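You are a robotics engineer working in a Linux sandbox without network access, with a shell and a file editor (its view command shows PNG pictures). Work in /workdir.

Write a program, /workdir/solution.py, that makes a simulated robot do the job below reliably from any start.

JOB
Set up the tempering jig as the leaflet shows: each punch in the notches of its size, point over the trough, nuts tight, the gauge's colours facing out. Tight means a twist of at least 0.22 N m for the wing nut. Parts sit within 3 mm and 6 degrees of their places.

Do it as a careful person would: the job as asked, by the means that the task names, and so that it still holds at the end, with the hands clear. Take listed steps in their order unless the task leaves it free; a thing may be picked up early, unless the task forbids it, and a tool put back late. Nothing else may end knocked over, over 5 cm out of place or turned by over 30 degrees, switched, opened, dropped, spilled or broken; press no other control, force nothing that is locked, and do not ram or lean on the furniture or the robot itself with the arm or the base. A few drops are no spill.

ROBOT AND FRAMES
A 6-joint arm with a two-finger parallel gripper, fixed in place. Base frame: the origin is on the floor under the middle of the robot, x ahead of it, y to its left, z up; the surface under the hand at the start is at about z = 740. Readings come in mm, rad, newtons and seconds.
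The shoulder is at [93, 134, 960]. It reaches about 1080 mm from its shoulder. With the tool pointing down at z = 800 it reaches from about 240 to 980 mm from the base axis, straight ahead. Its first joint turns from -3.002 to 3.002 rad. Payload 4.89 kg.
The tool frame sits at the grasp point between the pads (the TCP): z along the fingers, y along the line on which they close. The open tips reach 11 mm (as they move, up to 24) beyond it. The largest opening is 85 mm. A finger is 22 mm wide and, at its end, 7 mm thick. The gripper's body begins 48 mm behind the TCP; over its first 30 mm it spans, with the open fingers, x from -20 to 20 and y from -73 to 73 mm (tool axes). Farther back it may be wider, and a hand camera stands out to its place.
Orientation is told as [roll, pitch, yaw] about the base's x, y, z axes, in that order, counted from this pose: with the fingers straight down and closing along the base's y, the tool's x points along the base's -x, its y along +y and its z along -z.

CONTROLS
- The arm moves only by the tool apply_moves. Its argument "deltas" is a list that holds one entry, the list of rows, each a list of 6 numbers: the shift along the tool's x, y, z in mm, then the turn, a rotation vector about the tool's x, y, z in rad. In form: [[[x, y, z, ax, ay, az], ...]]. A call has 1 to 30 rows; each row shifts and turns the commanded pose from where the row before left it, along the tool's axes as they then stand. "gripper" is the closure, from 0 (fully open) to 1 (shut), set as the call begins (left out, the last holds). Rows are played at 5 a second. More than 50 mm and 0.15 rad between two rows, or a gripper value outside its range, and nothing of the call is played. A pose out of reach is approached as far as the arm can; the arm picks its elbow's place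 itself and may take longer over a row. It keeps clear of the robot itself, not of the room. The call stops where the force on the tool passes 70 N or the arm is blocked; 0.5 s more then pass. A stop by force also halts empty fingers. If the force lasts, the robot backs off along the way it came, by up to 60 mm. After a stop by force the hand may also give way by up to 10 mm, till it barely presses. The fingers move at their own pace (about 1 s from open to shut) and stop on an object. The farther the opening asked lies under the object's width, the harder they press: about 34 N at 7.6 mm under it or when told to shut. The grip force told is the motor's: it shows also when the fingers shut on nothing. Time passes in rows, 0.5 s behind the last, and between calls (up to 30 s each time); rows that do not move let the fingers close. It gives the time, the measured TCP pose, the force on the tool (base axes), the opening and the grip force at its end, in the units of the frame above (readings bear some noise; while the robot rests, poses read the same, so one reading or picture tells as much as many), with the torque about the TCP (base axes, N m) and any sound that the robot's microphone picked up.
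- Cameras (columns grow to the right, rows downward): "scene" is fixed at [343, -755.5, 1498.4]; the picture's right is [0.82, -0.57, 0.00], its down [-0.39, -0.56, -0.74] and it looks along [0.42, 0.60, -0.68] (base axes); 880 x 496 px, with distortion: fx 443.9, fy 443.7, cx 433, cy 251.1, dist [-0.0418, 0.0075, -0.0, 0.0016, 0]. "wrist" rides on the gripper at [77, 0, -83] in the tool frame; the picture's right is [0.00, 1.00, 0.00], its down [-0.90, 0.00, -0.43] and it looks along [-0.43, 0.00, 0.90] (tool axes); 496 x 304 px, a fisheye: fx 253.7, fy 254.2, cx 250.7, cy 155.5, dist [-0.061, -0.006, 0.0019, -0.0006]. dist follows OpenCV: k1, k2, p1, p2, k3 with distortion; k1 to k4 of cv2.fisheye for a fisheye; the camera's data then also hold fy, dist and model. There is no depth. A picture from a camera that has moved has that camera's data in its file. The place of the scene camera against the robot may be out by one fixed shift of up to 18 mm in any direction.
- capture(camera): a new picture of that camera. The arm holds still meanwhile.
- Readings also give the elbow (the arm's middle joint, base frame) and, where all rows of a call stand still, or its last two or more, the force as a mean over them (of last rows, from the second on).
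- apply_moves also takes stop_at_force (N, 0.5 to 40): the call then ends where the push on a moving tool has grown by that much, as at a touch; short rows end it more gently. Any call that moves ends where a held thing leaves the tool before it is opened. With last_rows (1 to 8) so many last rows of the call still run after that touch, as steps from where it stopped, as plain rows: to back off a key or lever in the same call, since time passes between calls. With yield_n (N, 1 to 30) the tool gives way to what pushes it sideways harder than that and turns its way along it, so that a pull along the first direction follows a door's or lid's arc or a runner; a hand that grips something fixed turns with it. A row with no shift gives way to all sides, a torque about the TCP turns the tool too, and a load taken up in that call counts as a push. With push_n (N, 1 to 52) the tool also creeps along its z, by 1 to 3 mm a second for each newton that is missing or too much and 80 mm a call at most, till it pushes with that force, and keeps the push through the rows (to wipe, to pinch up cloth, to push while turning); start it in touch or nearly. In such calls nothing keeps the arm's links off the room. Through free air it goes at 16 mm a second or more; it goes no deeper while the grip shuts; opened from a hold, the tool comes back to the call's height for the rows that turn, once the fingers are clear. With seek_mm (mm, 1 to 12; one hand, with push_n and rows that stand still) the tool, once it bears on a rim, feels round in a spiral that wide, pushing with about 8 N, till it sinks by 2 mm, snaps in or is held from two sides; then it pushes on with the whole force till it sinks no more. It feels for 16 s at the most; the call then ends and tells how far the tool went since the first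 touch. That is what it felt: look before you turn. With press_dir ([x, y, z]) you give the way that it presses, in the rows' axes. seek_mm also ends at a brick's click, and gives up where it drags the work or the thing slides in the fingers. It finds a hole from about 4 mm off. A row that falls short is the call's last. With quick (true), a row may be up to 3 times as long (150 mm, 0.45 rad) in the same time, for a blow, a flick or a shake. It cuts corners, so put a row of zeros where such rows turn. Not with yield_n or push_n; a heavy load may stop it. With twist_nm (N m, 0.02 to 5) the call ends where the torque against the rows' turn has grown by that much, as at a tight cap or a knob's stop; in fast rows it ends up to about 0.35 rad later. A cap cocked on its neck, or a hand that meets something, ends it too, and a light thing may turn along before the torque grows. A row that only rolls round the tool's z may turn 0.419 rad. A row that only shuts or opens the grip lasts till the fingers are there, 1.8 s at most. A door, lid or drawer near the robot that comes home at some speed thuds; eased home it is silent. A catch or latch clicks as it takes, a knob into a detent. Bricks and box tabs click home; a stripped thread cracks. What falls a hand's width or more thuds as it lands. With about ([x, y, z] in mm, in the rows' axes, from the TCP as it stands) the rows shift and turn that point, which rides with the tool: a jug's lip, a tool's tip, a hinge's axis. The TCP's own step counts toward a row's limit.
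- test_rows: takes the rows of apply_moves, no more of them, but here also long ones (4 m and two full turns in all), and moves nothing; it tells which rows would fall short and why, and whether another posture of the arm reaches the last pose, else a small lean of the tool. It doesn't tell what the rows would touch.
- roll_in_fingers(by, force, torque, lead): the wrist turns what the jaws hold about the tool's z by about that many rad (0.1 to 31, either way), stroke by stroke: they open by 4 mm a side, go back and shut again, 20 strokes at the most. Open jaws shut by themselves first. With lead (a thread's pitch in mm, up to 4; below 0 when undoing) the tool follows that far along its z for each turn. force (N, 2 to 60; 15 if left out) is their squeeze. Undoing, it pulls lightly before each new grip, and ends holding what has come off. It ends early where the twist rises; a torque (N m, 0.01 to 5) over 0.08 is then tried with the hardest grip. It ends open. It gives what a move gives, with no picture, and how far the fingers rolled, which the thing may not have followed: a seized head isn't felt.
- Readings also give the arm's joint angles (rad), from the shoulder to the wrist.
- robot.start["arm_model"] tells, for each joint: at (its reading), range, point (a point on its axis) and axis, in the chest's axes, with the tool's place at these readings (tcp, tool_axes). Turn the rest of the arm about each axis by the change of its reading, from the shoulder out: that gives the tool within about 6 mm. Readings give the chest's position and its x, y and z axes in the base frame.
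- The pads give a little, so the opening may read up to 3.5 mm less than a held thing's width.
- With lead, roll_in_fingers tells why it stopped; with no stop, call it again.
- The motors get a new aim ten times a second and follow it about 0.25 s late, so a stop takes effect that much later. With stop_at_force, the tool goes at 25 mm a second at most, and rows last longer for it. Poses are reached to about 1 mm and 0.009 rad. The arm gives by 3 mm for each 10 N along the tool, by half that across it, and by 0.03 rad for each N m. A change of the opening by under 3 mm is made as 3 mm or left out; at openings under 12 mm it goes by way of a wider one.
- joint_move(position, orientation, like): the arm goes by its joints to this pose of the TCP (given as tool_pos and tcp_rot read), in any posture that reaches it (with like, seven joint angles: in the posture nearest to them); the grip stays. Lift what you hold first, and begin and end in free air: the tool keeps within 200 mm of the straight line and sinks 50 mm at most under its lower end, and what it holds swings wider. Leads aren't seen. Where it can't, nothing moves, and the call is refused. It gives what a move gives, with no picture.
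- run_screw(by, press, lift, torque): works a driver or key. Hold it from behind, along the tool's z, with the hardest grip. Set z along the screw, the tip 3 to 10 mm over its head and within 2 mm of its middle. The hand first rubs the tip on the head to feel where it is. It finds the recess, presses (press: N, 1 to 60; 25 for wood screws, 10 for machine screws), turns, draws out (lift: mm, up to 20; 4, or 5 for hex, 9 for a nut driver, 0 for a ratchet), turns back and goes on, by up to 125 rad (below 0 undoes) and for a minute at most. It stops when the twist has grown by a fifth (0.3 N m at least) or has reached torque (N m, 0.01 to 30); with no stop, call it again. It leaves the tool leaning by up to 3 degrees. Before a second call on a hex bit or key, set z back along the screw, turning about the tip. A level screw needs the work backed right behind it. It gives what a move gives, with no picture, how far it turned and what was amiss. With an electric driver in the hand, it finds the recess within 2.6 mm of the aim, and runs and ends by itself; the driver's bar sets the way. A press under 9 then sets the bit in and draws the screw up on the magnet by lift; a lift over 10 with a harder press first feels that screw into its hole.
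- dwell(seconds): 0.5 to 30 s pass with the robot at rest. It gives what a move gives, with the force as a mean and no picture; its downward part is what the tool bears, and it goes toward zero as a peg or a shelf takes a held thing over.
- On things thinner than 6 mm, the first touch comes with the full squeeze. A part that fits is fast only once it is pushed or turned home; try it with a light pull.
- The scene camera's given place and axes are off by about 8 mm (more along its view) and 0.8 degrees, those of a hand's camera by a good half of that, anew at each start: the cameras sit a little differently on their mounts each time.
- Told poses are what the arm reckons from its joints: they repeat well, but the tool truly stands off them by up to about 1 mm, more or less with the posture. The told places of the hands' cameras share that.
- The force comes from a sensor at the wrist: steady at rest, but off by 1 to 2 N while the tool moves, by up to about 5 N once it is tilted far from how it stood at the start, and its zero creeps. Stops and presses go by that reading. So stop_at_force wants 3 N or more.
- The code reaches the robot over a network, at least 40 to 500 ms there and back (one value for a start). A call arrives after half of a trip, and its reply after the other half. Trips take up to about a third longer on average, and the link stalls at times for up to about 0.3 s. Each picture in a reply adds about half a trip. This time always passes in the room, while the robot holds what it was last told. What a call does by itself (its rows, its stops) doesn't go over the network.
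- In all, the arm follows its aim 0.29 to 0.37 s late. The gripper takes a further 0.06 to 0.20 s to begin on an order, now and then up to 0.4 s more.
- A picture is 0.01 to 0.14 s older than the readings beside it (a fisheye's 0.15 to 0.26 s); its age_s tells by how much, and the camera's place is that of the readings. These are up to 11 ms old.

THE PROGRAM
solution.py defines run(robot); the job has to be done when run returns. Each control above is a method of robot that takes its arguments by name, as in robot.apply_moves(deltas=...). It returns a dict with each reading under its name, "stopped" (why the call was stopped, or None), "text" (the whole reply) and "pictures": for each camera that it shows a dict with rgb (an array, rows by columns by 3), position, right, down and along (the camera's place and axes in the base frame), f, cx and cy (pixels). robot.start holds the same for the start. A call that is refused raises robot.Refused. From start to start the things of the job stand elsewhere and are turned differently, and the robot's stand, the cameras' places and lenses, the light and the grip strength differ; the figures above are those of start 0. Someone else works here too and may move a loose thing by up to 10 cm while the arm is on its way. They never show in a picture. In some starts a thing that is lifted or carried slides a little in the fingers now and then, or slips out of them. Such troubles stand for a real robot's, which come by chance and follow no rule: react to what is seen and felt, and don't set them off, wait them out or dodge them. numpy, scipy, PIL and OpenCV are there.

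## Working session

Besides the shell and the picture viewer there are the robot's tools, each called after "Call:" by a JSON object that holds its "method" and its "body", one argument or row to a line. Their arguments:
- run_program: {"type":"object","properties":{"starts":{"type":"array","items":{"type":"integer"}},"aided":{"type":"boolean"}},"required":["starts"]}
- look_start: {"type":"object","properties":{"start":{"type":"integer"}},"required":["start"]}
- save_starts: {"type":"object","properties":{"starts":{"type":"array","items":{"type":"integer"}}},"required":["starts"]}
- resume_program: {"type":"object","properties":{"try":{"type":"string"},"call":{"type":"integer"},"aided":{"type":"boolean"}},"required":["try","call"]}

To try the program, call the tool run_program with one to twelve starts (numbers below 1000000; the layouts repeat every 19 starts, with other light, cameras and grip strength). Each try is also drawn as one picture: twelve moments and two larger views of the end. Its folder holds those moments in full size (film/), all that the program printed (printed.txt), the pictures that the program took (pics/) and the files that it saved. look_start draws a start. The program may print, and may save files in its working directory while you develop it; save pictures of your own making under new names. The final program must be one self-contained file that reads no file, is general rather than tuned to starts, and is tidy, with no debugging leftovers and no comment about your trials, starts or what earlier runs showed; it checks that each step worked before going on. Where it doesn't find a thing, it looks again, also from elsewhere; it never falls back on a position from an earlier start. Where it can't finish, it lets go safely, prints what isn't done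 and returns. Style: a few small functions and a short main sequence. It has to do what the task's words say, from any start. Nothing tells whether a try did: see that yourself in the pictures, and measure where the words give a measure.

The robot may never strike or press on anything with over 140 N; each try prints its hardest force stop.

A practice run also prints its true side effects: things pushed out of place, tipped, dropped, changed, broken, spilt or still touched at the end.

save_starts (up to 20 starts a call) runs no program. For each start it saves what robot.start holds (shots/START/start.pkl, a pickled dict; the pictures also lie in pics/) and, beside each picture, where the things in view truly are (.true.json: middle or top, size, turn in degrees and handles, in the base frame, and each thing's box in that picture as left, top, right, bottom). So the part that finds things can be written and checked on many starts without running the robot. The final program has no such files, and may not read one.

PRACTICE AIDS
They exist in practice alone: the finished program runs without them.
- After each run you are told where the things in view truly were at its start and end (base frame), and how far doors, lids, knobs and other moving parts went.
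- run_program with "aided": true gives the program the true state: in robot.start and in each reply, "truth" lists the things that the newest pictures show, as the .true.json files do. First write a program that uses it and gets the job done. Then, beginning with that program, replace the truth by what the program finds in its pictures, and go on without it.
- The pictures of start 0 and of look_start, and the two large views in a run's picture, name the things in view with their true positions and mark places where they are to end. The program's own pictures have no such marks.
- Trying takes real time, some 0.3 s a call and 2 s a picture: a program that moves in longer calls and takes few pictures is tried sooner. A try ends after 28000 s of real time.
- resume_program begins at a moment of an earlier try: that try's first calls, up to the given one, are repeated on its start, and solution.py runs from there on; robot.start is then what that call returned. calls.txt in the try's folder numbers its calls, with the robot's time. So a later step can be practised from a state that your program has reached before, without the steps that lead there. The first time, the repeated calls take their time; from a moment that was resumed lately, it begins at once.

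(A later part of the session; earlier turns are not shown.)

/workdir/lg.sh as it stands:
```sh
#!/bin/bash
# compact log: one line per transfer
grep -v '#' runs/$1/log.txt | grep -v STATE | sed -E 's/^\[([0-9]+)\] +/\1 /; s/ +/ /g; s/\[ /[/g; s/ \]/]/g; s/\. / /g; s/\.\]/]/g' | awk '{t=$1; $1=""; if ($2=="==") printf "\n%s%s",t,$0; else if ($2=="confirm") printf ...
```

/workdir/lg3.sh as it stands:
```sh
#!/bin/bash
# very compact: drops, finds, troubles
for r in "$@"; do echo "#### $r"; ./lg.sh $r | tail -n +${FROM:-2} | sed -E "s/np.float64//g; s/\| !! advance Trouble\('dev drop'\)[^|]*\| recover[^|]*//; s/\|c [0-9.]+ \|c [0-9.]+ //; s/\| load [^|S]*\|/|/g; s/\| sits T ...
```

```bash
cd /workdir; W=420 ./lg3.sh 027_start69 | grep -v '[0-9] |OK *$'; grep -n -B3 -A2 -E "passed|70 N|blocked" runs/027_start69/log.txt | cut -c1-330 | head -60
```

```text
#### 027_start69
725 == steel comb [644 214 758] (True, 11, 25, 0, 0) |w10.8 | load [-0 3 1.6] 1.42 SLID |OK
1131 == sleeve [392 -377 762] (True, 18, 32, 0, 0) |w16.8 | load [-0.1 2.8 -6.3] 3.39 SLID |OK
1186 == sleeve [558 -460 762] (True, 18, 32, 0, 0) |w16.8 | !! lower Trouble('a move was cut short') 0.74 | fallen sleeve[573, -413, 762]:0.72 [0 -0 1]| jig 0.4 0.68
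1350 == collar [551 -208 745] (True, 23, 37, 0, 0) |w21.3 | !! lower Trouble('a move was cut short') 0.82 | fallen collar[616, -236, 745]:0.78 [-0 -0 1]| jig 0.4 0.65
1409 == collar [616 -236 745] (True, 23, 37, 0, 0) |w21.3 | load [0.4 2.4 37.5] 4.61 SLID |OK
1531 == nut [621 -462 748] (False, (39.5), 53, 0, 0) |w39.9 | fallen nut[569, -437, 748]:0.72/90/18 [0.32 0.95 0.01]
1582 == nut [569 -437 748] (False, (39.2), 53, 0, 62) |w39.3 | !! lower Trouble('a move was cut short') 0.75 | fallen nut[554, -439, 748]:0.71/123/-0 [-0 0.84 -0.55]| jig 0.6 0.66
1648 == nut [554 -439 748] None | drag | !! advance Lost('the nut could not be got hold of') 0.66 | fallen nut[523, -419, 748]:0.69/123/0 [0.01 0.84 -0.54]| jig 0.3 0.67
1714 == nut [523 -419 748] None | drag | !! advance Lost('the nut could not be got hold of') 0.67 | fallen nut[494, -399, 748]:0.71/124/1 [0.02 0.83 -0.56]| jig 0.4 0.67
1781 == nut [494 -399 748] None | drag | !! advance Lost('the nut could not be got hold of') 0.67 | fallen nut[465, -379, 748]:0.72/124/1 [0.01 0.83 -0.56]| jig 0.3 0.67
1844 == nut [465 -379 748] None | drag | !! advance Lost('the nut could not be got hold of') 0.67 | fallen nut[457, -385, 748]:0.69/90/-17 [-0.29 0.96 0]| jig 0.2 0.66
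1896 == nut [457 -385 748] (False, (39.2), 53, 0, 62) |w34.8 | load [-5.7 -1.2 -300] 2.3 SLID | load [-5.6 -0.4 -381.3] 2.61 SLID | load [-5.1 -0.8 -393.8] 3.67 SLID | !! lower Trouble('the nut did not go in') 0.74 | !! lower Trouble('there was no free way') 0.74 | fallen nut[477, -357, 751]:0.61/0/0 [0.01 -0 1]| jig 0.4 0.67
2014 == nut [477 -357 751] (True, 16.5, 30, 0, 0) |w16.8 | screwed |OK
2232 == nut [870 -271 748] (False, (39.2), 53, 0, 62) |w38.7 | !! lower Trouble('the nut slipped') 0.72 | fallen nut[711, -355, 751]:0.66/1/-1 [-0.01 -0.01 1]| jig 0.4 0.67
2317 == nut [711 -355 751] (True, 16.5, 30, 0, 0) |w16.8 | screwed |OK
2587 == cover [760 352 756] (True, 19.4, 33, 0, 0) |w20.1 |OK| warming 0.0 | warming -0.82 | colours flip True
2655 == gauge [470 -109 754] (True, 12, 26, 0, 0) |w12.0 | warming 0.85 | warming -0.0 | colours flip False |OK
2712 == thermometer [779 -510 775] (False, 5.5, 20, 38, 27) |w6.0 | fallen thermometer[665, -360, 753]:0.55/113/-1 [-0.02 0.92 -0.39]
2761 == thermometer [665 -360 753] (True, 44.2, 58, 30, 36) |w43.5 | load [4.3 6 20.6] 2.09 SLID |OK
881-[1936] #681 t1523 apply {'rows': 7, 'sum': [-0.2, 0.62, -3.22, 0.02, 0.02, 0.0]} -> p[458.6, -386.0, 785.9] r[-0.682, 1.36, -3.032] F[1.2, -1.0, 0.7] M[-0.09, 0.11, 0.2] w9.6 g22.7  {'mean force': [1.45, -1.0, 0.32]}
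882-[1938] #682 capture 236
883-[1938]   load [  -5.6   -0.4 -381.3] 2.61 SLID
884:[1940] #683 t1525 apply {'rows': 3, 'sum': [-7.0, 0.75, 0.2, -0.0, 0.08, 0.0]} -> p[460.1, -384.0, 784.0] r[-0.826, 1.389, 3.101] F[1.4, 1.8, 1.7] M[-0.15, 0.12, -0.02] w9.6 g22.9 stopped in row 3: the force on the tool passed its limit at 80 N (the readings are from after the stop); the commanded pose is now the measured on
885-[1941] #684 t1526 apply {'stop_at_force': 4, 'rows': 12, 'sum': [-21.15, 2.95, 0.39, 0.0, 0.02, 0.0]} -> p[460.3, -385.4, 783.5] r[-0.862, 1.386, 3.063] F[8.5, 8.5, 21.4] M[-1.05, 0.95, 0.12] w9.6 g22.5 stopped in row 1: the force on the tool changed by as much as was asked; the commanded pose now lies on the row's line, as 
886-[1948] #685 t1534 apply {'push_n': 7, 'seek_mm': 3, 'press_dir': [np.float64(-0.9829736952225625), np.float64(0.1394902784400065), np.float64(0.11960425043128867)], 'rows': 3, 'sum': [0.0, 0.0, 0.0, 0.0, 0.0, 0.0]} -> p[462.3, -378.0, 772.0] r[-0.511, 1.283, -2.899] F[1.9, 0.7, 2.0] M[0.09, 0.02, 0.17] w9.6 g23.0 stopped in 
887:[1950] #686 t1536 apply {'rows': 6, 'sum': [0.38, 2.76, -7.96, 0.04, 0.14, -0.01]} -> p[461.4, -380.6, 780.6] r[-0.601, 1.337, -2.976] F[1.9, 3.3, 2.5] M[-0.26, 0.2, -0.04] w9.6 g22.6 stopped in row 6: the force on the tool passed its limit at 76 N (the readings are from after the stop); the commanded pose is now the measure
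888-[1951] #687 t1536 apply {'stop_at_force': 4, 'rows': 14, 'sum': [-18.08, 4.04, -2.61, 0.03, 0.09, 0.0]} -> p[461.7, -382.2, 778.5] r[-0.665, 1.342, -3.042] F[1.8, -0.9, 0.7] M[-0.09, 0.13, 0.25] w9.6 g22.5 stopped in row 1: the force on the tool changed by as much as was asked; the commanded pose now lies on the row's line, 
889-[1952] #688 t1538 apply {'rows': 3, 'sum': [7.05, -1.01, -1.29, -0.0, 0.0, -0.0]} -> p[461.7, -382.2, 786.1] r[-0.663, 1.342, -3.04] F[1.8, -0.7, -0.1] M[-0.01, 0.04, 0.21] w9.6 g22.5  {'stops so far': '2, the hardest at 80 N'}
890-[1955] #689 t1541 apply {'rows': 10, 'sum': [-1.09, 0.25, -6.65, 0.03, 0.07, -0.01]} -> p[458.3, -385.1, 785.9] r[-0.915, 1.405, 3.018] F[1.9, -0.7, 1.6] M[-0.18, 0.19, 0.26] w9.6 g22.8  {'mean force': [1.74, -0.78, 0.83], 'stops so far': '2, the hardest at 80 N'}
891-[1956] #690 capture 237
892-[1956]   load [  -5.1   -0.8 -393.8] 3.67 SLID
893:[1958] #691 t1543 apply {'rows': 3, 'sum': [-6.64, 0.96, 0.92, -0.0, 0.01, 0.0]} -> p[459.9, -383.0, 784.1] r[-0.838, 1.386, 3.089] F[2.4, 0.0, 2.0] M[-0.2, 0.2, 0.24] w9.6 g22.6 stopped in row 3: the force on the tool passed its limit at 70 N (the readings are from after the stop); the commanded pose is now the measured one
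894-[1958] #692 t1544 apply {'stop_at_force': 4, 'rows': 13, 'sum': [-21.89, 3.85, 0.04, 0.0, 0.03, 0.0]} -> p[459.9, -383.5, 783.9] r[-0.878, 1.387, 3.051] F[5.3, 4.6, 13.3] M[-0.67, 0.64, 0.17] w9.6 g22.8 stopped in row 1: the force on the tool changed by as much as was asked; the commanded pose now lies on the row's line, as 
895-[1966] #693 t1552 apply {'push_n': 7, 'seek_mm': 3, 'press_dir': [np.float64(-0.983156950037069), np.float64(0.14062957793261865), np.float64(0.11672931681587877)], 'rows': 3, 'sum': [0.0, 0.0, 0.0, 0.0, 0.0, 0.0]} -> p[463.0, -374.1, 783.3] r[-0.836, 1.386, 3.03] F[3.3, 4.8, 18.1] M[-1.03, 1.0, 0.02] w9.6 g22.7  {'mean forc
```

```bash
cd /workdir && W=330 ./lg3.sh 027_start{77,64,70,67,60,61,72,74,75,73,57} | grep -E '####|!!|SLID|drag' 
```

```text
#### 027_start77
2274 == thermometer [897 -535 755] (False, 44.2, 58, 31, 33) |w43.5 | !! lower Trouble('a move was cut short') 0.53 | fallen thermometer[897, -532, 764]:0.57/88/-4 [-0.07 1 0.03]| jig 0.6 0.64
2389 == thermometer [897 -532 764] (False, 10, 24, 30, 41) | !! pick Lost('the thermometer could not be got hold of') 0.61 | fallen thermometer[896, -531, 764]:0.56/88/-5 [-0.08 1 0.03]| jig 0.8 0.63
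2472 == thermometer [896 -531 764] (False, 10, 24, 30, 41) | !! pick Lost('the thermometer could not be got hold of') 0.63 | fallen thermometer[896, -529, 764]:0.54/88/-5 [-0.1 1 0.03]| jig 0.8 0.61
#### 027_start64
2371 == thermometer [1048 -268 768] None | drag | !! advance Lost('the thermometer could not be got hold of') 0.52 | fallen thermometer[956, -363, 755]:0.14/111/10 [0.18 0.92 -0.35]| jig 0.8 0.62 | find ['thermometer'] -> thermometer[829, -522, 755]:0.50/110/3 1 | find ['thermometer'] -> thermometer[828, -520, 754]:0.45/113/-3 1
#### 027_start70
1809 == nut [484 -436 752] (True, 16.5, 30, 0, 0) |w16.6 | !! lower Trouble('a move was cut short') 0.7 | fallen nut[557, -278, 762]:0.74/2/-0 [-0 -0.03 1]| jig 0.3 0.64
2070 == cover [623 288 758] (True, 19.4, 33, 0, 0) |w20.0 |OK| warming 0.29 | warming -0.01 | !! face_colours Lost('the gauge could not be got hold of') 0.55 | fallen gauge[438, -90, 755]:0.76 [-0 0 1]| jig 0.4 0.64 | warming 0.3 | warming -0.01 | colours flip False
2178 == gauge [438 -90 755] (True, 12, 26, 0, 0) |w11.8 | !! lower Trouble('a move was cut short') 0.87 | fallen gauge[478, -114, 748]:0.79 [0 1 0]| jig 0.5 0.61 | warming 0.03 | warming 0.0 | colours flip True
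#### 027_start67
#### 027_start60
1354 == collar [814 -357 746] (False, 23, 47, 20, 20) |w22.7 | load [3 -2.4 -193.8] 1.6 SLID | fallen collar[558, -521, 747]:0.72 [-0 -0 1]
2145 == thermometer [808 -391 775] (False, 44.2, 58, 45, 57) |c 0.39 | !! confirm Lost('the thermometer could not be got hold of') 0.28 | fallen thermometer[808, -391, 770]:0.73/1/0 [0.01 -0.01 1]| jig 0.4 0.67
#### 027_start61
531 == trough [798 -209 749] (True, 3, 17, 0, 0) |w2.9 | !! lower Trouble('a move was cut short') 0.52 | fallen trough[682, -196, 787]:0.68 [-0.21 -0.19 0.96]| jig 0.1 0.63
#### 027_start72
1231 == bar [679 203 752] (True, 10.6, 25, 0, 0) |c 0.84 | !! confirm Lost('the bar could not be got hold of') 0.01 | fallen bar[654, 112, 752]:0.69 [0 -0 1]| jig 0.4 0.67
2124 == thermometer [493 -494 754] (True, 44.2, 58, 30, 36) |c 0.73 | !! confirm Lost('the thermometer could not be got hold of') 0.84 | fallen thermometer[494, -494, 753]:0.56/113/1 [0.02 0.92 -0.4]| jig 0.2 0.66
#### 027_start74
630 == trough [804 -69 750] (True, 54, 62, 0, 0) |w54.0 | !! lower Trouble('a move was cut short') 0.64 | fallen trough[805, -71, 750]:0.59 [0 -0 1]| jig 0.5 0.56
1196 == sleeve [514 -352 763] (True, 18, 32, 0, 0) |w18.0 | !! lower Trouble('a move was cut short') 0.65 | fallen sleeve[674, -240, 773]:0.63 [-0.01 -0.01 1]| jig 0.6 0.58 |OK
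1498 == nut [457 -360 752] (True, 16.5, 30, 0, 0) |w16.8 | !! lower Trouble('a move was cut short') 0.65 | fallen nut[534, -345, 750]:0.63/89/16 [0.28 0.96 0.01]| jig 0.5 0.59
1611 == nut [487 -394 749] None | drag | !! advance Lost('the nut could not be got hold of') 0.2 | fallen nut[466, -378, 750]:0.63/89/18 [0.3 0.95 0.01]| jig 0.6 0.58
1668 == nut [466 -378 750] (False, (39.2), 53, 0, 62) |w38.8 | !! lower Trouble('a move was cut short') 0.61 | fallen nut[425, -392, 750]:0.67/90/-17 [-0.29 0.96 0]| jig 0.5 0.58
1740 == nut [425 -392 750] (False, 20.5, 34, 10, 7) |w18.8 | !! lower Trouble('a move was cut short') 0.69 | fallen nut[428, -432, 749]:0.61/122/1 [0.01 0.85 -0.53]| jig 0.6 0.58
1826 == nut [428 -432 749] None | drag | !! advance Lost('the nut could not be got hold of') 0.58 | fallen nut[417, -447, 750]:0.64/122/3 [0.05 0.84 -0.53]| jig 0.6 0.59
1897 == nut [417 -447 750] None | drag | !! advance Lost('the nut could not be got hold of') 0.59 | fallen nut[405, -442, 754]:0.56/44/40 [0.64 0.25 0.72]| jig 0.7 0.57
2611 == thermometer [801 -595 754] (True, 44.2, 58, 30, 37) |c 0.54 | !! confirm Lost('the thermometer could not be got hold of') 0.74 | fallen thermometer[801, -593, 754]:0.40/114/-5 [-0.08 0.91 -0.41]| jig 2.3 0.6
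#### 027_start75
2075 == thermometer [863 -585 754] (False, 10, 24, 30, 32) | !! pick Lost('the thermometer could not be got hold of') 0.55 | fallen thermometer[864, -585, 755]:0.54/114/18 [0.31 0.86 -0.4]| jig 0.4 0.67
#### 027_start73
1352 == collar [915 -419 746] (True, 23, 37, 10, 9) |c 0.8 | !! confirm Lost('the collar could not be got hold of') 0.0 | fallen collar[902, -335, 746]:0.74 [0 -0 1]| jig 0.5 0.62
#### 027_start57
723 == steel comb [711 250 759] (True, 11, 25, 0, 0) |w10.8 | load [-0.2 5.3 -6.4] 1.5 SLID | load [0.1 5.1 24.2] 1.36 SLID |OK
831 == small punch [689 -283 750] (True, 16, 30, 0, 11) |w15.8 | load [-0.2 1.5 -59.1] 1.22 | !! lower Trouble('the small punch did not go in') 0.65 | load [-1.4 3.6 -140] 1.48 SLID | fallen small punch[440, 101, 749]:0.58 [-0 0.03 1]| jig 0.3 0.69
1027 == small punch [818 -335 750] (True, 16, 30, 0, 11) |w15.8 | load [1.2 -0.2 -31.1] 1.24 | !! lower Trouble('the small punch did not go in') 0.59 | load [0.4 0.9 -74.7] 1.34 SLID | fallen small punch[461, 160, 749]:0.55 [-0 0.01 1]| jig 0.3 0.69
1565 == sleeve [986 -434 763] (True, 18, 32, 30, 29) |w17.6 | load [0.4 -1.1 -75] 1.3 SLID |OK
```

```bash
cd /workdir && ls runs/027_start70/film runs/027_start70 | head -50; W=420 ./lg3.sh 027_start70 | tail -6; W=420 ./lg3.sh 027_start74 | tail -22;  grep -A12 "== thermometer" runs/027_start77/log.txt | grep "gripper': 1.0" | cut -c1-220;  grep -A12 "== thermometer" runs/027_start75/log.txt | grep "gripper': 1.0" | cut -c1-220
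```

```text
runs/027_start70:
calls.txt
film
film.png
log.txt
pics
pics.pkl
printed.txt
s1.pkl
s10.pkl
s11.pkl
s12.pkl
s13.pkl
s14.pkl
s15.pkl
s16.pkl
s17.pkl
s18.pkl
s19.pkl
s2.pkl
s20.pkl
s3.pkl
s4.pkl
s5.pkl
s6.pkl
s7.pkl
s8.pkl
s9.pkl
seek486.pkl
seek625.pkl
seek650.pkl
seek670.pkl
seek819.pkl
seek854.pkl
seek890.pkl
seek920.pkl
solution.py
stock107.pkl

runs/027_start70/film:
00_0s.png
01_53s.png
02_129s.png
03_218s.png
04_364s.png
05_505s.png
06_777s.png
07_1018s.png
08_1259s.png
09_1556s.png
2070 == cover [623 288 758] (True, 19.4, 33, 0, 0) |w20.0 |OK| warming 0.29 | warming -0.01 | !! face_colours Lost('the gauge could not be got hold of') 0.55 | fallen gauge[438, -90, 755]:0.76 [-0 0 1]| jig 0.4 0.64 | warming 0.3 | warming -0.01 | colours flip False
2178 == gauge [438 -90 755] (True, 12, 26, 0, 0) |w11.8 | !! lower Trouble('a move was cut short') 0.87 | fallen gauge[478, -114, 748]:0.79 [0 1 0]| jig 0.5 0.61 | warming 0.03 | warming 0.0 | colours flip True
2274 == gauge [478 -114 748] (False, 27.5, 42, 38, 51) |w28.1 | fallen gauge[425, -132, 802]:0.59 [1 0 -0]| warming -0.77 | warming -0.01 | colours flip True
2338 == gauge [425 -132 802] (False, 12, 26, 0, 0) |w11.8 | fallen gauge[427, -129, 802]:0.60 [-1 0 -0]| warming 0.81 | warming 0.02 | colours flip False
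2391 == gauge [427 -129 802] (True, 12, 26, 45, 45) |w11.8 | warming 0.75 | warming 0.0 | colours flip False |OK
2445 == thermometer [612 -499 754] (True, 44.2, 58, 24, 44) |w43.3 |OK
1151 == large punch [658 -360 752] (True, 22, 36, 0, 0) |w22.0 |OK
1196 == sleeve [514 -352 763] (True, 18, 32, 0, 0) |w18.0 | !! lower Trouble('a move was cut short') 0.65 | fallen sleeve[674, -240, 773]:0.63 [-0.01 -0.01 1]| jig 0.6 0.58 |OK
1254 == sleeve [401 -569 763] (True, 18, 32, 0, 0) |w18.0 |OK
1309 == bar [656 247 752] (True, 10.6, 25, 0, 0) |w12.0 |OK
1357 == collar [467 -445 746] (True, 23, 37, 0, 0) |w22.4 |OK
1395 == collar [840 -546 746] (True, 23, 31, 20, 19) |w22.8 |OK
1441 == nut [431 -339 750] (False, (39.5), 53, 29, 31) |w40.0 | fallen nut[457, -360, 752]:0.62/0/-0 [-0 -0 1]
1498 == nut [457 -360 752] (True, 16.5, 30, 0, 0) |w16.8 | !! lower Trouble('a move was cut short') 0.65 | fallen nut[534, -345, 750]:0.63/89/16 [0.28 0.96 0.01]| jig 0.5 0.59
1560 == nut [534 -345 750] (False, (39.2), 53, 0, 61) |w39.2 | fallen nut[487, -394, 749]:0.69/122/1 [0.02 0.84 -0.54]
1611 == nut [487 -394 749] None | drag | !! advance Lost('the nut could not be got hold of') 0.2 | fallen nut[466, -378, 750]:0.63/89/18 [0.3 0.95 0.01]| jig 0.6 0.58
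1668 == nut [466 -378 750] (False, (39.2), 53, 0, 62) |w38.8 | !! lower Trouble('a move was cut short') 0.61 | fallen nut[425, -392, 750]:0.67/90/-17 [-0.29 0.96 0]| jig 0.5 0.58
1740 == nut [425 -392 750] (False, 20.5, 34, 10, 7) |w18.8 | !! lower Trouble('a move was cut short') 0.69 | fallen nut[428, -432, 749]:0.61/122/1 [0.01 0.85 -0.53]| jig 0.6 0.58
1826 == nut [428 -432 749] None | drag | !! advance Lost('the nut could not be got hold of') 0.58 | fallen nut[417, -447, 750]:0.64/122/3 [0.05 0.84 -0.53]| jig 0.6 0.59
1897 == nut [417 -447 750] None | drag | !! advance Lost('the nut could not be got hold of') 0.59 | fallen nut[405, -442, 754]:0.56/44/40 [0.64 0.25 0.72]| jig 0.7 0.57
1965 == nut [405 -442 754] (False, (39.5), 50, 25, 0) |w39.2 | fallen nut[398, -444, 752]:0.61/0/0 [0 -0 1]
2005 == nut [398 -444 752] (True, 16.5, 30, 0, 0) |w16.8 | screwed |OK
2216 == nut [634 -476 750] (False, (39.5), 53, 29, 31) |w40.0 | fallen nut[598, -441, 752]:0.60/1/-0 [-0 -0.01 1]
2257 == nut [598 -441 752] (True, 16.5, 30, 0, 0) |w16.8 | screwed |OK
2505 == cover [575 365 757] (True, 19.4, 33, 0, 0) |w20.0 |OK| warming -0.06 | warming -0.73 | colours flip True
2568 == gauge [450 -227 755] (True, 12, 26, 0, 0) |w12.0 | warming 0.69 | warming -0.0 | colours flip False |OK
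2611 == thermometer [801 -595 754] (True, 44.2, 58, 30, 37) |c 0.54 | !! confirm Lost('the thermometer could not be got hold of') 0.74 | fallen thermometer[801, -593, 754]:0.40/114/-5 [-0.08 0.91 -0.41]| jig 2.3 0.6
2701 == thermometer [801 -593 754] (True, 44.2, 58, 20, 45) |w43.2 |OK
[2292] #852 t1836 apply {'gripper': 1.0, 'rows': 1, 'sum': [0.0, 0.0, 0.0, 0.0, 0.0, 0.0]} -> p[909.4, -523.7, 776.9] r[0.223, 0.511, -2.548] F[1.5, 0.3, 0.6] M[-0.02, 0.24, -0.02] w43.5 g25.7  {'mean force': [1.48, 0.45
[2400] #880 t1928 apply {'gripper': 1.0, 'rows': 1, 'sum': [0.0, 0.0, 0.0, 0.0, 0.0, 0.0]} -> p[911.9, -505.3, 789.9] r[0.033, 0.524, 1.986] F[-0.4, 1.1, 0.7] M[-0.1, 0.03, 0.06] w13.2 g25.7  {'mean force': [-0.36, 1.07,
[2483] #907 t2013 apply {'gripper': 1.0, 'rows': 1, 'sum': [0.0, 0.0, 0.0, 0.0, 0.0, 0.0]} -> p[913.1, -503.7, 793.3] r[-0.035, -0.524, -1.183] F[-0.4, 1.2, 0.0] M[-0.15, 0.0, 0.05] w13.2 g26.3  {'mean force': [-0.34, 1.
[2564] #934 t2099 apply {'gripper': 1.0, 'rows': 1, 'sum': [0.0, 0.0, 0.0, 0.0, 0.0, 0.0]} -> p[917.0, -514.0, 778.1] r[-0.435, -0.161, 0.433] F[-0.4, 1.0, 0.5] M[-0.1, 0.02, 0.01] w43.5 g25.7  {'mean force': [-0.16, 1.0
[2615] #960 t2159 apply {'gripper': 1.0, 'rows': 1, 'sum': [0.0, 0.0, 0.0, 0.0, 0.0, 0.0]} -> p[645.4, -422.6, 776.6] r[0.056, 0.52, -1.915] F[1.5, 1.1, 1.5] M[-0.18, 0.19, 0.05] w43.5 g24.8  {'mean force': [1.37, 0.93, 
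[2086] #791 t1707 apply {'gripper': 1.0, 'rows': 1, 'sum': [0.0, 0.0, 0.0, 0.0, 0.0, 0.0]} -> p[870.0, -587.4, 797.1] r[-0.442, 0.318, 0.821] F[-2.1, 1.2, 0.3] M[-0.13, -0.27, 0.15] w13.3 g33.7  {'mean force': [-2.22, 1.
[2191] #818 t1801 apply {'gripper': 1.0, 'rows': 1, 'sum': [0.0, 0.0, 0.0, 0.0, 0.0, 0.0]} -> p[879.7, -592.5, 776.5] r[-0.379, -0.494, -0.504] F[-1.5, 1.2, 0.5] M[-0.14, -0.16, 0.12] w44.5 g33.5  {'mean force': [-1.57, 
[2260] #844 t1865 apply {'gripper': 1.0, 'rows': 1, 'sum': [0.0, 0.0, 0.0, 0.0, 0.0, 0.0]} -> p[581.8, -421.5, 776.4] r[-0.019, 0.52, -2.683] F[-0.4, -2.2, 1.4] M[0.19, 0.03, 0.15] w43.5 g32.8  {'mean force': [-0.16, -2.
```

View /workdir/runs/027_start70/film.png

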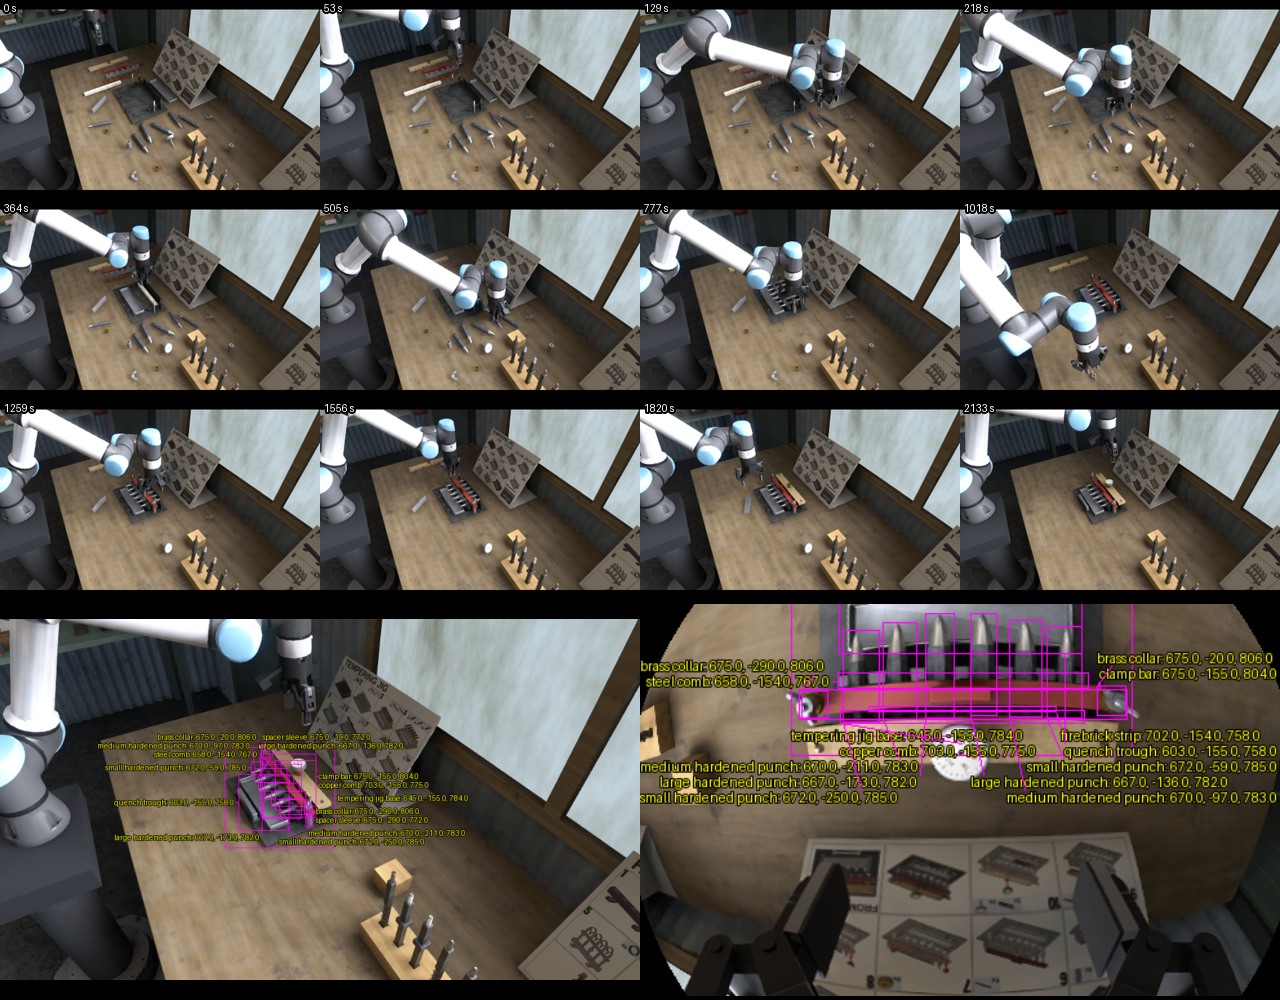

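```bash
cd /workdir; ls; wc -l src/*; cat build.py; cat ed.py
```

```text
ba.py
build.py
dev
devlib.py
dv.py
ed.py
fitjig.py
fitparts.py
geo.py
keys.py
lg.sh
lg2.sh
lg3.sh
lib.py
montage.py
ortho.py
pc.py
pfit.py
pics
pv.py
runs
shots
show.py
sk.py
solution.py
src
st.py
start0
t1.py
t10.py
t11.py
t12.py
t13.py
t14.py
t15.py
t16.py
t17.py
t18.py
t19.py
t2.py
t20.py
t21.py
t22.py
t23.py
t24.py
t25.py
t26.py
t27.py
t28.py
t3.py
t30.py
t31.py
t32.py
t33.py
t34.py
t4.py
t5.py
t6.py
t7.py
t8.py
t9.py
tmp
vis0.py
   94 src/a_geometry.py
   95 src/b_arm.py
  116 src/c_shapes.py
  162 src/d_parts.py
  223 src/e_camera.py
  215 src/f_finding.py
  142 src/f_strays.py
  342 src/g_planning.py
  189 src/h_bench.py
  187 src/i_handling.py
  106 src/j_main.py
 1871 total
import sys,glob
# usage: build.py [module letters] [dev files...]
letters=sys.argv[1]
s=''.join(open(f).read() for f in sorted(glob.glob('src/*.py')) if f[4] in letters or letters=='all')
open('lib.py','w').write(s)
for f in sys.argv[2:]: s+='\n\n'+open(f).read()
open('solution.py','w').write(s)
def sub(f,a,b):
    s=open(f).read();assert s.count(a)==1,(f,a,s.count(a));open(f,'w').write(s.replace(a,b))
def between(f,a,b,new):
    s=open(f).read();i=s.index(a);j=s.index(b,i) if b else len(s);open(f,'w').write(s[:i]+new+s[j:])
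A,B,C,D,E,F,G,H,I,J=['src/'+n+'.py' for n in('a_geometry','b_arm','c_shapes','d_parts','e_camera','f_finding','g_planning','h_bench','i_handling','j_main')]
```

```bash
cd /workdir; cat src/a_geometry.py src/b_arm.py src/c_shapes.py
```

```text
"""Sets up the tempering jig in the order of its leaflet.

Parts are found and measured by fitting edge models to wrist camera pictures. Lengths are in mm, angles in rad,
and a pose is a 4 x 4 matrix in the base frame.
"""
import contextlib
import copy
import functools
import itertools
from dataclasses import dataclass, field, replace

import cv2
import numpy as np
from scipy import ndimage
from scipy.sparse.csgraph import dijkstra
from scipy.spatial import ConvexHull, cKDTree
from scipy.spatial.transform import Rotation

PI = np.pi
X, Y, Z = np.eye(3)


class Trouble(Exception):
    """A step did not work."""


class Lost(Trouble):
    """A thing is not where it was thought to be, and has to be sought round a place."""

    def __init__(self, thing, place):
        super().__init__(f'the {thing.kind.name} could not be got hold of')
        self.thing, self.place = thing, place


# ---------------------------------------------------------------- geometry

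def unit(v):
    return v / np.maximum(np.linalg.norm(v, axis=-1, keepdims=True), 1e-9)


def wrap(angle):
    return (angle + PI) % (2 * PI) - PI


def frame(axes, origin):
    pose = np.eye(4)
    pose[:3, :3], pose[:3, 3] = axes, origin
    return pose


def shift(x=0.0, y=0.0, z=0.0):
    return frame(np.eye(3), (x, y, z))


def turn(vector):
    return frame(cv2.Rodrigues(np.asarray(vector, float))[0], 0)


def inverse(pose):
    return frame(pose[:3, :3].T, -pose[:3, :3].T @ pose[:3, 3])


def apply(pose, points):
    return points @ pose[:3, :3].T + pose[:3, 3]


def nudge(change):
    """The pose made of a shift and a rotation vector."""
    return frame(turn(change[3:])[:3, :3], change[:3])


def difference(start, end):
    """Shift and rotation vector from one pose to another, in the axes of the first."""
    step = inverse(start) @ end
    return np.r_[step[:3, 3], Rotation.from_matrix(step[:3, :3]).as_rotvec()]


def raised(pose, height):
    return shift(z=height) @ pose


def heading(vector):
    return np.arctan2(vector[1], vector[0])


def grid(area, cell):
    (x0, x1), (y0, y1) = area
    return np.stack(np.meshgrid(np.arange(x0, x1, cell), np.arange(y0, y1, cell), indexing='ij'), -1)


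def swing(start, end):
    """The smallest rotation vector that takes one direction to another."""
    axis = np.cross(start, end)
    return unit(axis) * np.arctan2(np.linalg.norm(axis), start @ end)


# ---------------------------------------------------------------- arm

DOWN = np.diag([-1.0, 1.0, -1.0, 1.0])
SHOULDER = np.array([60.0, 0.0, 960.0])
UPPER_ARM, FOREARM, WRIST_SIDE, WRIST_LINK, HAND_LENGTH = 425.0, 392.0, 134.0, 100.0, 242.0
ROLL_LIMIT = 2.9


def tool_pose(position, yaw, lean=(0, 0, 0)):
    return shift(*position) @ turn(lean) @ turn(yaw * Z) @ DOWN


def posture(pose):
    """Wrist roll, spare reach, and the places of elbow and wrist joints for a tool pose; None if out of reach."""
    along = pose[:3, 2]
    hand = pose[:3, 3] - HAND_LENGTH * along
    radius = np.hypot(*(hand - SHOULDER)[:2])
    if radius < 220:
        return None
    pan = heading(hand - SHOULDER) - np.arcsin(WRIST_SIDE / radius)
    ahead, side = np.array([np.cos(pan), np.sin(pan), 0]), np.array([-np.sin(pan), np.cos(pan), 0])
    link = unit(np.cross(along, side))
    wrist = hand - WRIST_LINK * link
    out, up = (wrist - SHOULDER) @ ahead, wrist[2] - SHOULDER[2]
    span = np.hypot(out, up)
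    spare = min(UPPER_ARM + FOREARM - span, (out - 165) / 2)
    roll = np.arctan2(link @ pose[:3, 1], -link @ pose[:3, 0])
    if spare < 3 or abs(roll) > ROLL_LIMIT or abs(along @ side) > 0.85:
        return None
    rise = np.arctan2(up, out) + np.arccos((span ** 2 + UPPER_ARM ** 2 - FOREARM ** 2) / (2 * span * UPPER_ARM))
    elbow = SHOULDER + 7 * side + UPPER_ARM * (np.cos(rise) * ahead + np.sin(rise) * Z)
    return dict(pan=pan, roll=roll, spare=spare, side=side, link=link, elbow=elbow, wrist=wrist, hand=hand)


def lean_and_yaw(pose):
    """The tool's lean from the vertical, and its yaw counted so that the wrist does not wind past its stop."""
    lean = swing(-Z, pose[:3, 2])
    yaw = heading((turn(-lean) @ pose @ DOWN)[:3, 0])
    hand = pose[:3, 3] - HAND_LENGTH * pose[:3, 2] - SHOULDER
    pan = heading(hand) - np.arcsin(min(1.0, WRIST_SIDE / np.hypot(*hand[:2])))
    link = np.cross(pose[:3, 2], [-np.sin(pan), np.cos(pan), 0])
    wound = pan - np.arctan2(link @ pose[:3, 1], -link @ pose[:3, 0])
    return lean, wound + wrap(yaw - wound)


def line(start, end, step=45.0):
    """Poses on the straight way from one tool pose to another, without the first."""
    (lean0, yaw0), (lean1, yaw1) = lean_and_yaw(start), lean_and_yaw(end)
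    way = end[:3, 3] - start[:3, 3]
    count = int(max(np.linalg.norm(way) / step, (abs(yaw1 - yaw0) + np.linalg.norm(lean1 - lean0)) / 0.14)) + 1
    return [tool_pose(start[:3, 3] + f * way, yaw0 + f * (yaw1 - yaw0), lean0 + f * (lean1 - lean0))
            for f in np.arange(1, count + 1) / count]


class Arm:
    """Moves the tool, and keeps the newest readings and the pose that the arm aims at."""

    def __init__(self, robot):
        self.robot = robot
        self.note(robot.start)
        self.aim = self.pose

    def note(self, reply):
        self.reply = reply
        self.pose = frame(Rotation.from_euler('xyz', reply['tcp_rot']).as_matrix(), reply['tool_pos']) @ DOWN
        self.width = reply['gripper_width']

    def play(self, rows, opening=None, **options):
        """Plays rows of tool steps; tells whether they all ran."""
        if opening is not None:
            options['gripper'] = float(np.clip(1 - opening / 85, 0, 1))
        rows = [[float(value) for value in row] for row in rows]
        for first in range(0, len(rows), 30):
            self.note(self.robot.apply_moves(deltas=[rows[first:first + 30]], **options))
            self.aim = functools.reduce(np.matmul, map(nudge, np.array(rows[first:first + 30])), self.aim)
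            error = difference(self.aim, self.pose)
            astray = self.reply['stopped'] or np.abs(error / (4, 4, 4, 0.05, 0.05, 0.05)).max() > 1
            self.aim = self.pose if astray else self.aim @ nudge(error / 4)
            if astray:
                return False
        return True

    def follow(self, poses, step=45.0, rest=1, **options):
        """Goes through the poses on straight lines."""
        way = [self.aim]
        for pose in poses:
            way += line(way[-1], pose, step) + [pose]
        rows = [difference(a, b) for a, b in zip(way, way[1:-1])]
        return self.play(rows + [np.zeros(6)] * rest, **options)

    def grip(self, opening):
        self.play([np.zeros(6)], opening)
        self.play([np.zeros(6)])


# ---------------------------------------------------------------- shapes

def ring(radius, z, sides=20, x=0.0, y=0.0):
    angles = (np.arange(sides) + 0.5) * 2 * PI / sides
    return np.c_[x + radius * np.cos(angles), y + radius * np.sin(angles), np.full(sides, float(z))]


def rectangle(xs, ys, z):
    return np.array([(xs[i], ys[j], z) for i, j in ((0, 0), (1, 0), (1, 1), (0, 1))], float)


def box(xs, ys, zs):
    return np.array([rectangle(xs, ys, z) for z in zs])


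def lathe(profile, sides=20, x=0.0, y=0.0):
    return np.array([ring(radius, z, sides, x, y) for radius, z in profile])


def prism(outline, half_width):
    return np.array([[(x, y, z) for x, z in outline] for y in (-half_width, half_width)], float)


def span(half, middle=0.0):
    return middle - half, middle + half


def faces_and_edges(solid):
    """Planes of a convex stack of rings, and its edges as two ends and the normals of the two faces that meet."""
    nxt, middle = np.roll(solid, -1, 1), solid.mean((0, 1))
    sides = unit(np.cross(nxt[1:] - solid[:-1], solid[1:] - nxt[:-1]))
    sides *= np.sign(((solid[:-1] - middle) * sides).sum(2, keepdims=True))
    caps = [unit(np.cross(solid[k], nxt[k]).sum(0)) for k in (0, -1)]
    caps = [cap * np.sign(cap @ (solid[k, 0] - middle)) for cap, k in zip(caps, (0, -1))]
    normals = np.concatenate([0 * sides[:1] + caps[0], sides, 0 * sides[:1] + caps[1]])
    around = np.stack([solid, nxt, normals[:-1], normals[1:]], 2)
    along = np.stack([solid[:-1], solid[1:], sides, np.roll(sides, 1, 1)], 2)
    planes, points = np.r_[sides.reshape(-1, 3), caps], np.r_[solid[:-1].reshape(-1, 3), solid[[0, -1], 0]]
    return np.c_[planes, (planes * points).sum(1)], np.r_[around.reshape(-1, 4, 3), along.reshape(-1, 4, 3)]


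class Shape:
    """Convex solids with points along their edges. Rims are outlines of holes, each with its face's normal."""

    def __init__(self, solids, rims=(), step=2.5):
        self.solids = solids
        self.corners = np.concatenate([solid.reshape(-1, 3) for solid in solids])
        self.middle = (self.corners.min(0) + self.corners.max(0)) / 2
        self.radius = np.linalg.norm(self.corners - self.middle, axis=1).max()
        planes, edges = zip(*map(faces_and_edges, solids))
        self.planes, self.first = np.concatenate(planes), np.cumsum([0] + [len(p) for p in planes[:-1]])
        rims = [np.stack([rim, np.roll(rim, -1, 0), 0 * rim + normal, 0 * rim - normal], 1) for rim, normal in rims]
        edges = np.concatenate(list(edges) + rims)
        counts = np.maximum(1, np.round(np.linalg.norm(edges[:, 1] - edges[:, 0], axis=1) / step)).astype(int)
        start, end, left, right = np.repeat(edges, counts, 0).transpose(1, 0, 2)
        points = start + np.concatenate([(np.arange(n) + 0.5) / n for n in counts])[:, None] * (end - start)
        across = 0.3 * (left - right)
        seam = (self.holds(points + across) | self.holds(points - across)) & (abs((left * right).sum(1)) < 0.3)
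        keep = ~seam | self.holds(points + 0.3 * (left + right))
        self.points, self.tangents, self.left, self.right = points[keep], unit(end - start)[keep], left[keep], right[keep]
        self.sharp = (self.left * self.right).sum(1) < 0.8

    def cloud(self):
        """Points on the edges and throughout the body."""
        lattice = np.mgrid[tuple(slice(low + 1, high, max(7, self.radius / 22))
                                 for low, high in zip(self.corners.min(0), self.corners.max(0)))].reshape(3, -1).T
        return np.r_[self.points, self.corners, lattice[self.depth(lattice) > (-4 if self.radius > 200 else 0)]]

    def depth(self, points):
        """How far points lie inside the shape; below zero outside."""
        return -np.maximum.reduceat(points @ self.planes[:, :3].T - self.planes[:, 3], self.first, 1).min(1)

    def holds(self, points):
        return self.depth(points) > 0

    def hides(self, points, eye):
        slope = unit(eye - points) @ self.planes[:, :3].T
        cut = (self.planes[:, 3] - 0.25 - points @ self.planes[:, :3].T) / np.where(abs(slope) < 1e-9, 1e-9, slope)
        enter = np.maximum.reduceat(np.where(slope <= -1e-9, cut, -1e9), self.first, 1)
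        leave = np.minimum.reduceat(np.where(slope > -1e-9, cut, 1e9), self.first, 1)
        return ((enter < leave) & (leave > 0)).any(1)

    def facing(self, eye):
        """Indices of the points on outlines and creases that face the eye, and which of them are on outlines."""
        left, right = (((eye - self.points) * normals).sum(1) > 0 for normals in (self.left, self.right))
        index = np.flatnonzero((left != right) | (left & right & self.sharp))
        return index, (left != right)[index]


@functools.lru_cache(None)
def hand_boxes(opening):
    """Middles and half sizes of boxes in tool axes: four round the body and camera, then five round each finger."""
    side, tip = opening / 2, tip_length(opening)
    limits = [((-20, 20), (-50, 50), (-82, -48)), ((-40, 40), (-42, 42), (-205, -78)),
              ((38, 102), (-20, 20), (-137, -78)), ((-57, -35), (-20, 20), (-137, -83))]
    for sign in (-1, 1):
        limits += [(xs, sorted(sign * np.array(ys)), zs) for xs, ys, zs in (
            ((-11, 11), (side, side + 7.5), (tip - 39, tip)),
            ((-7.5, 7.5), (side + 7, side + 12), (tip - 39, tip - 9)),
            ((-19.5, 19.5), (side + 1, side + 15), (-60, tip - 37)),
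            ((-14, 14), (side + 12, side + 33), (-60, tip - 41)),
            ((-14, 14), (30, 62 + 0.13 * opening), (-82, tip - 60)))]
    limits = np.array(limits, float)
    return limits.mean(2), np.diff(limits)[..., 0] / 2


def tip_length(opening):
    """How far the finger tips reach past the TCP."""
    return np.sqrt(57.15 ** 2 - (opening / 2 - 4.9) ** 2) - 33.2


def box_corners(middles, halves):
    return middles[:, None] + halves[:, None] * np.array(list(itertools.product((-1, 1), repeat=3)))
```

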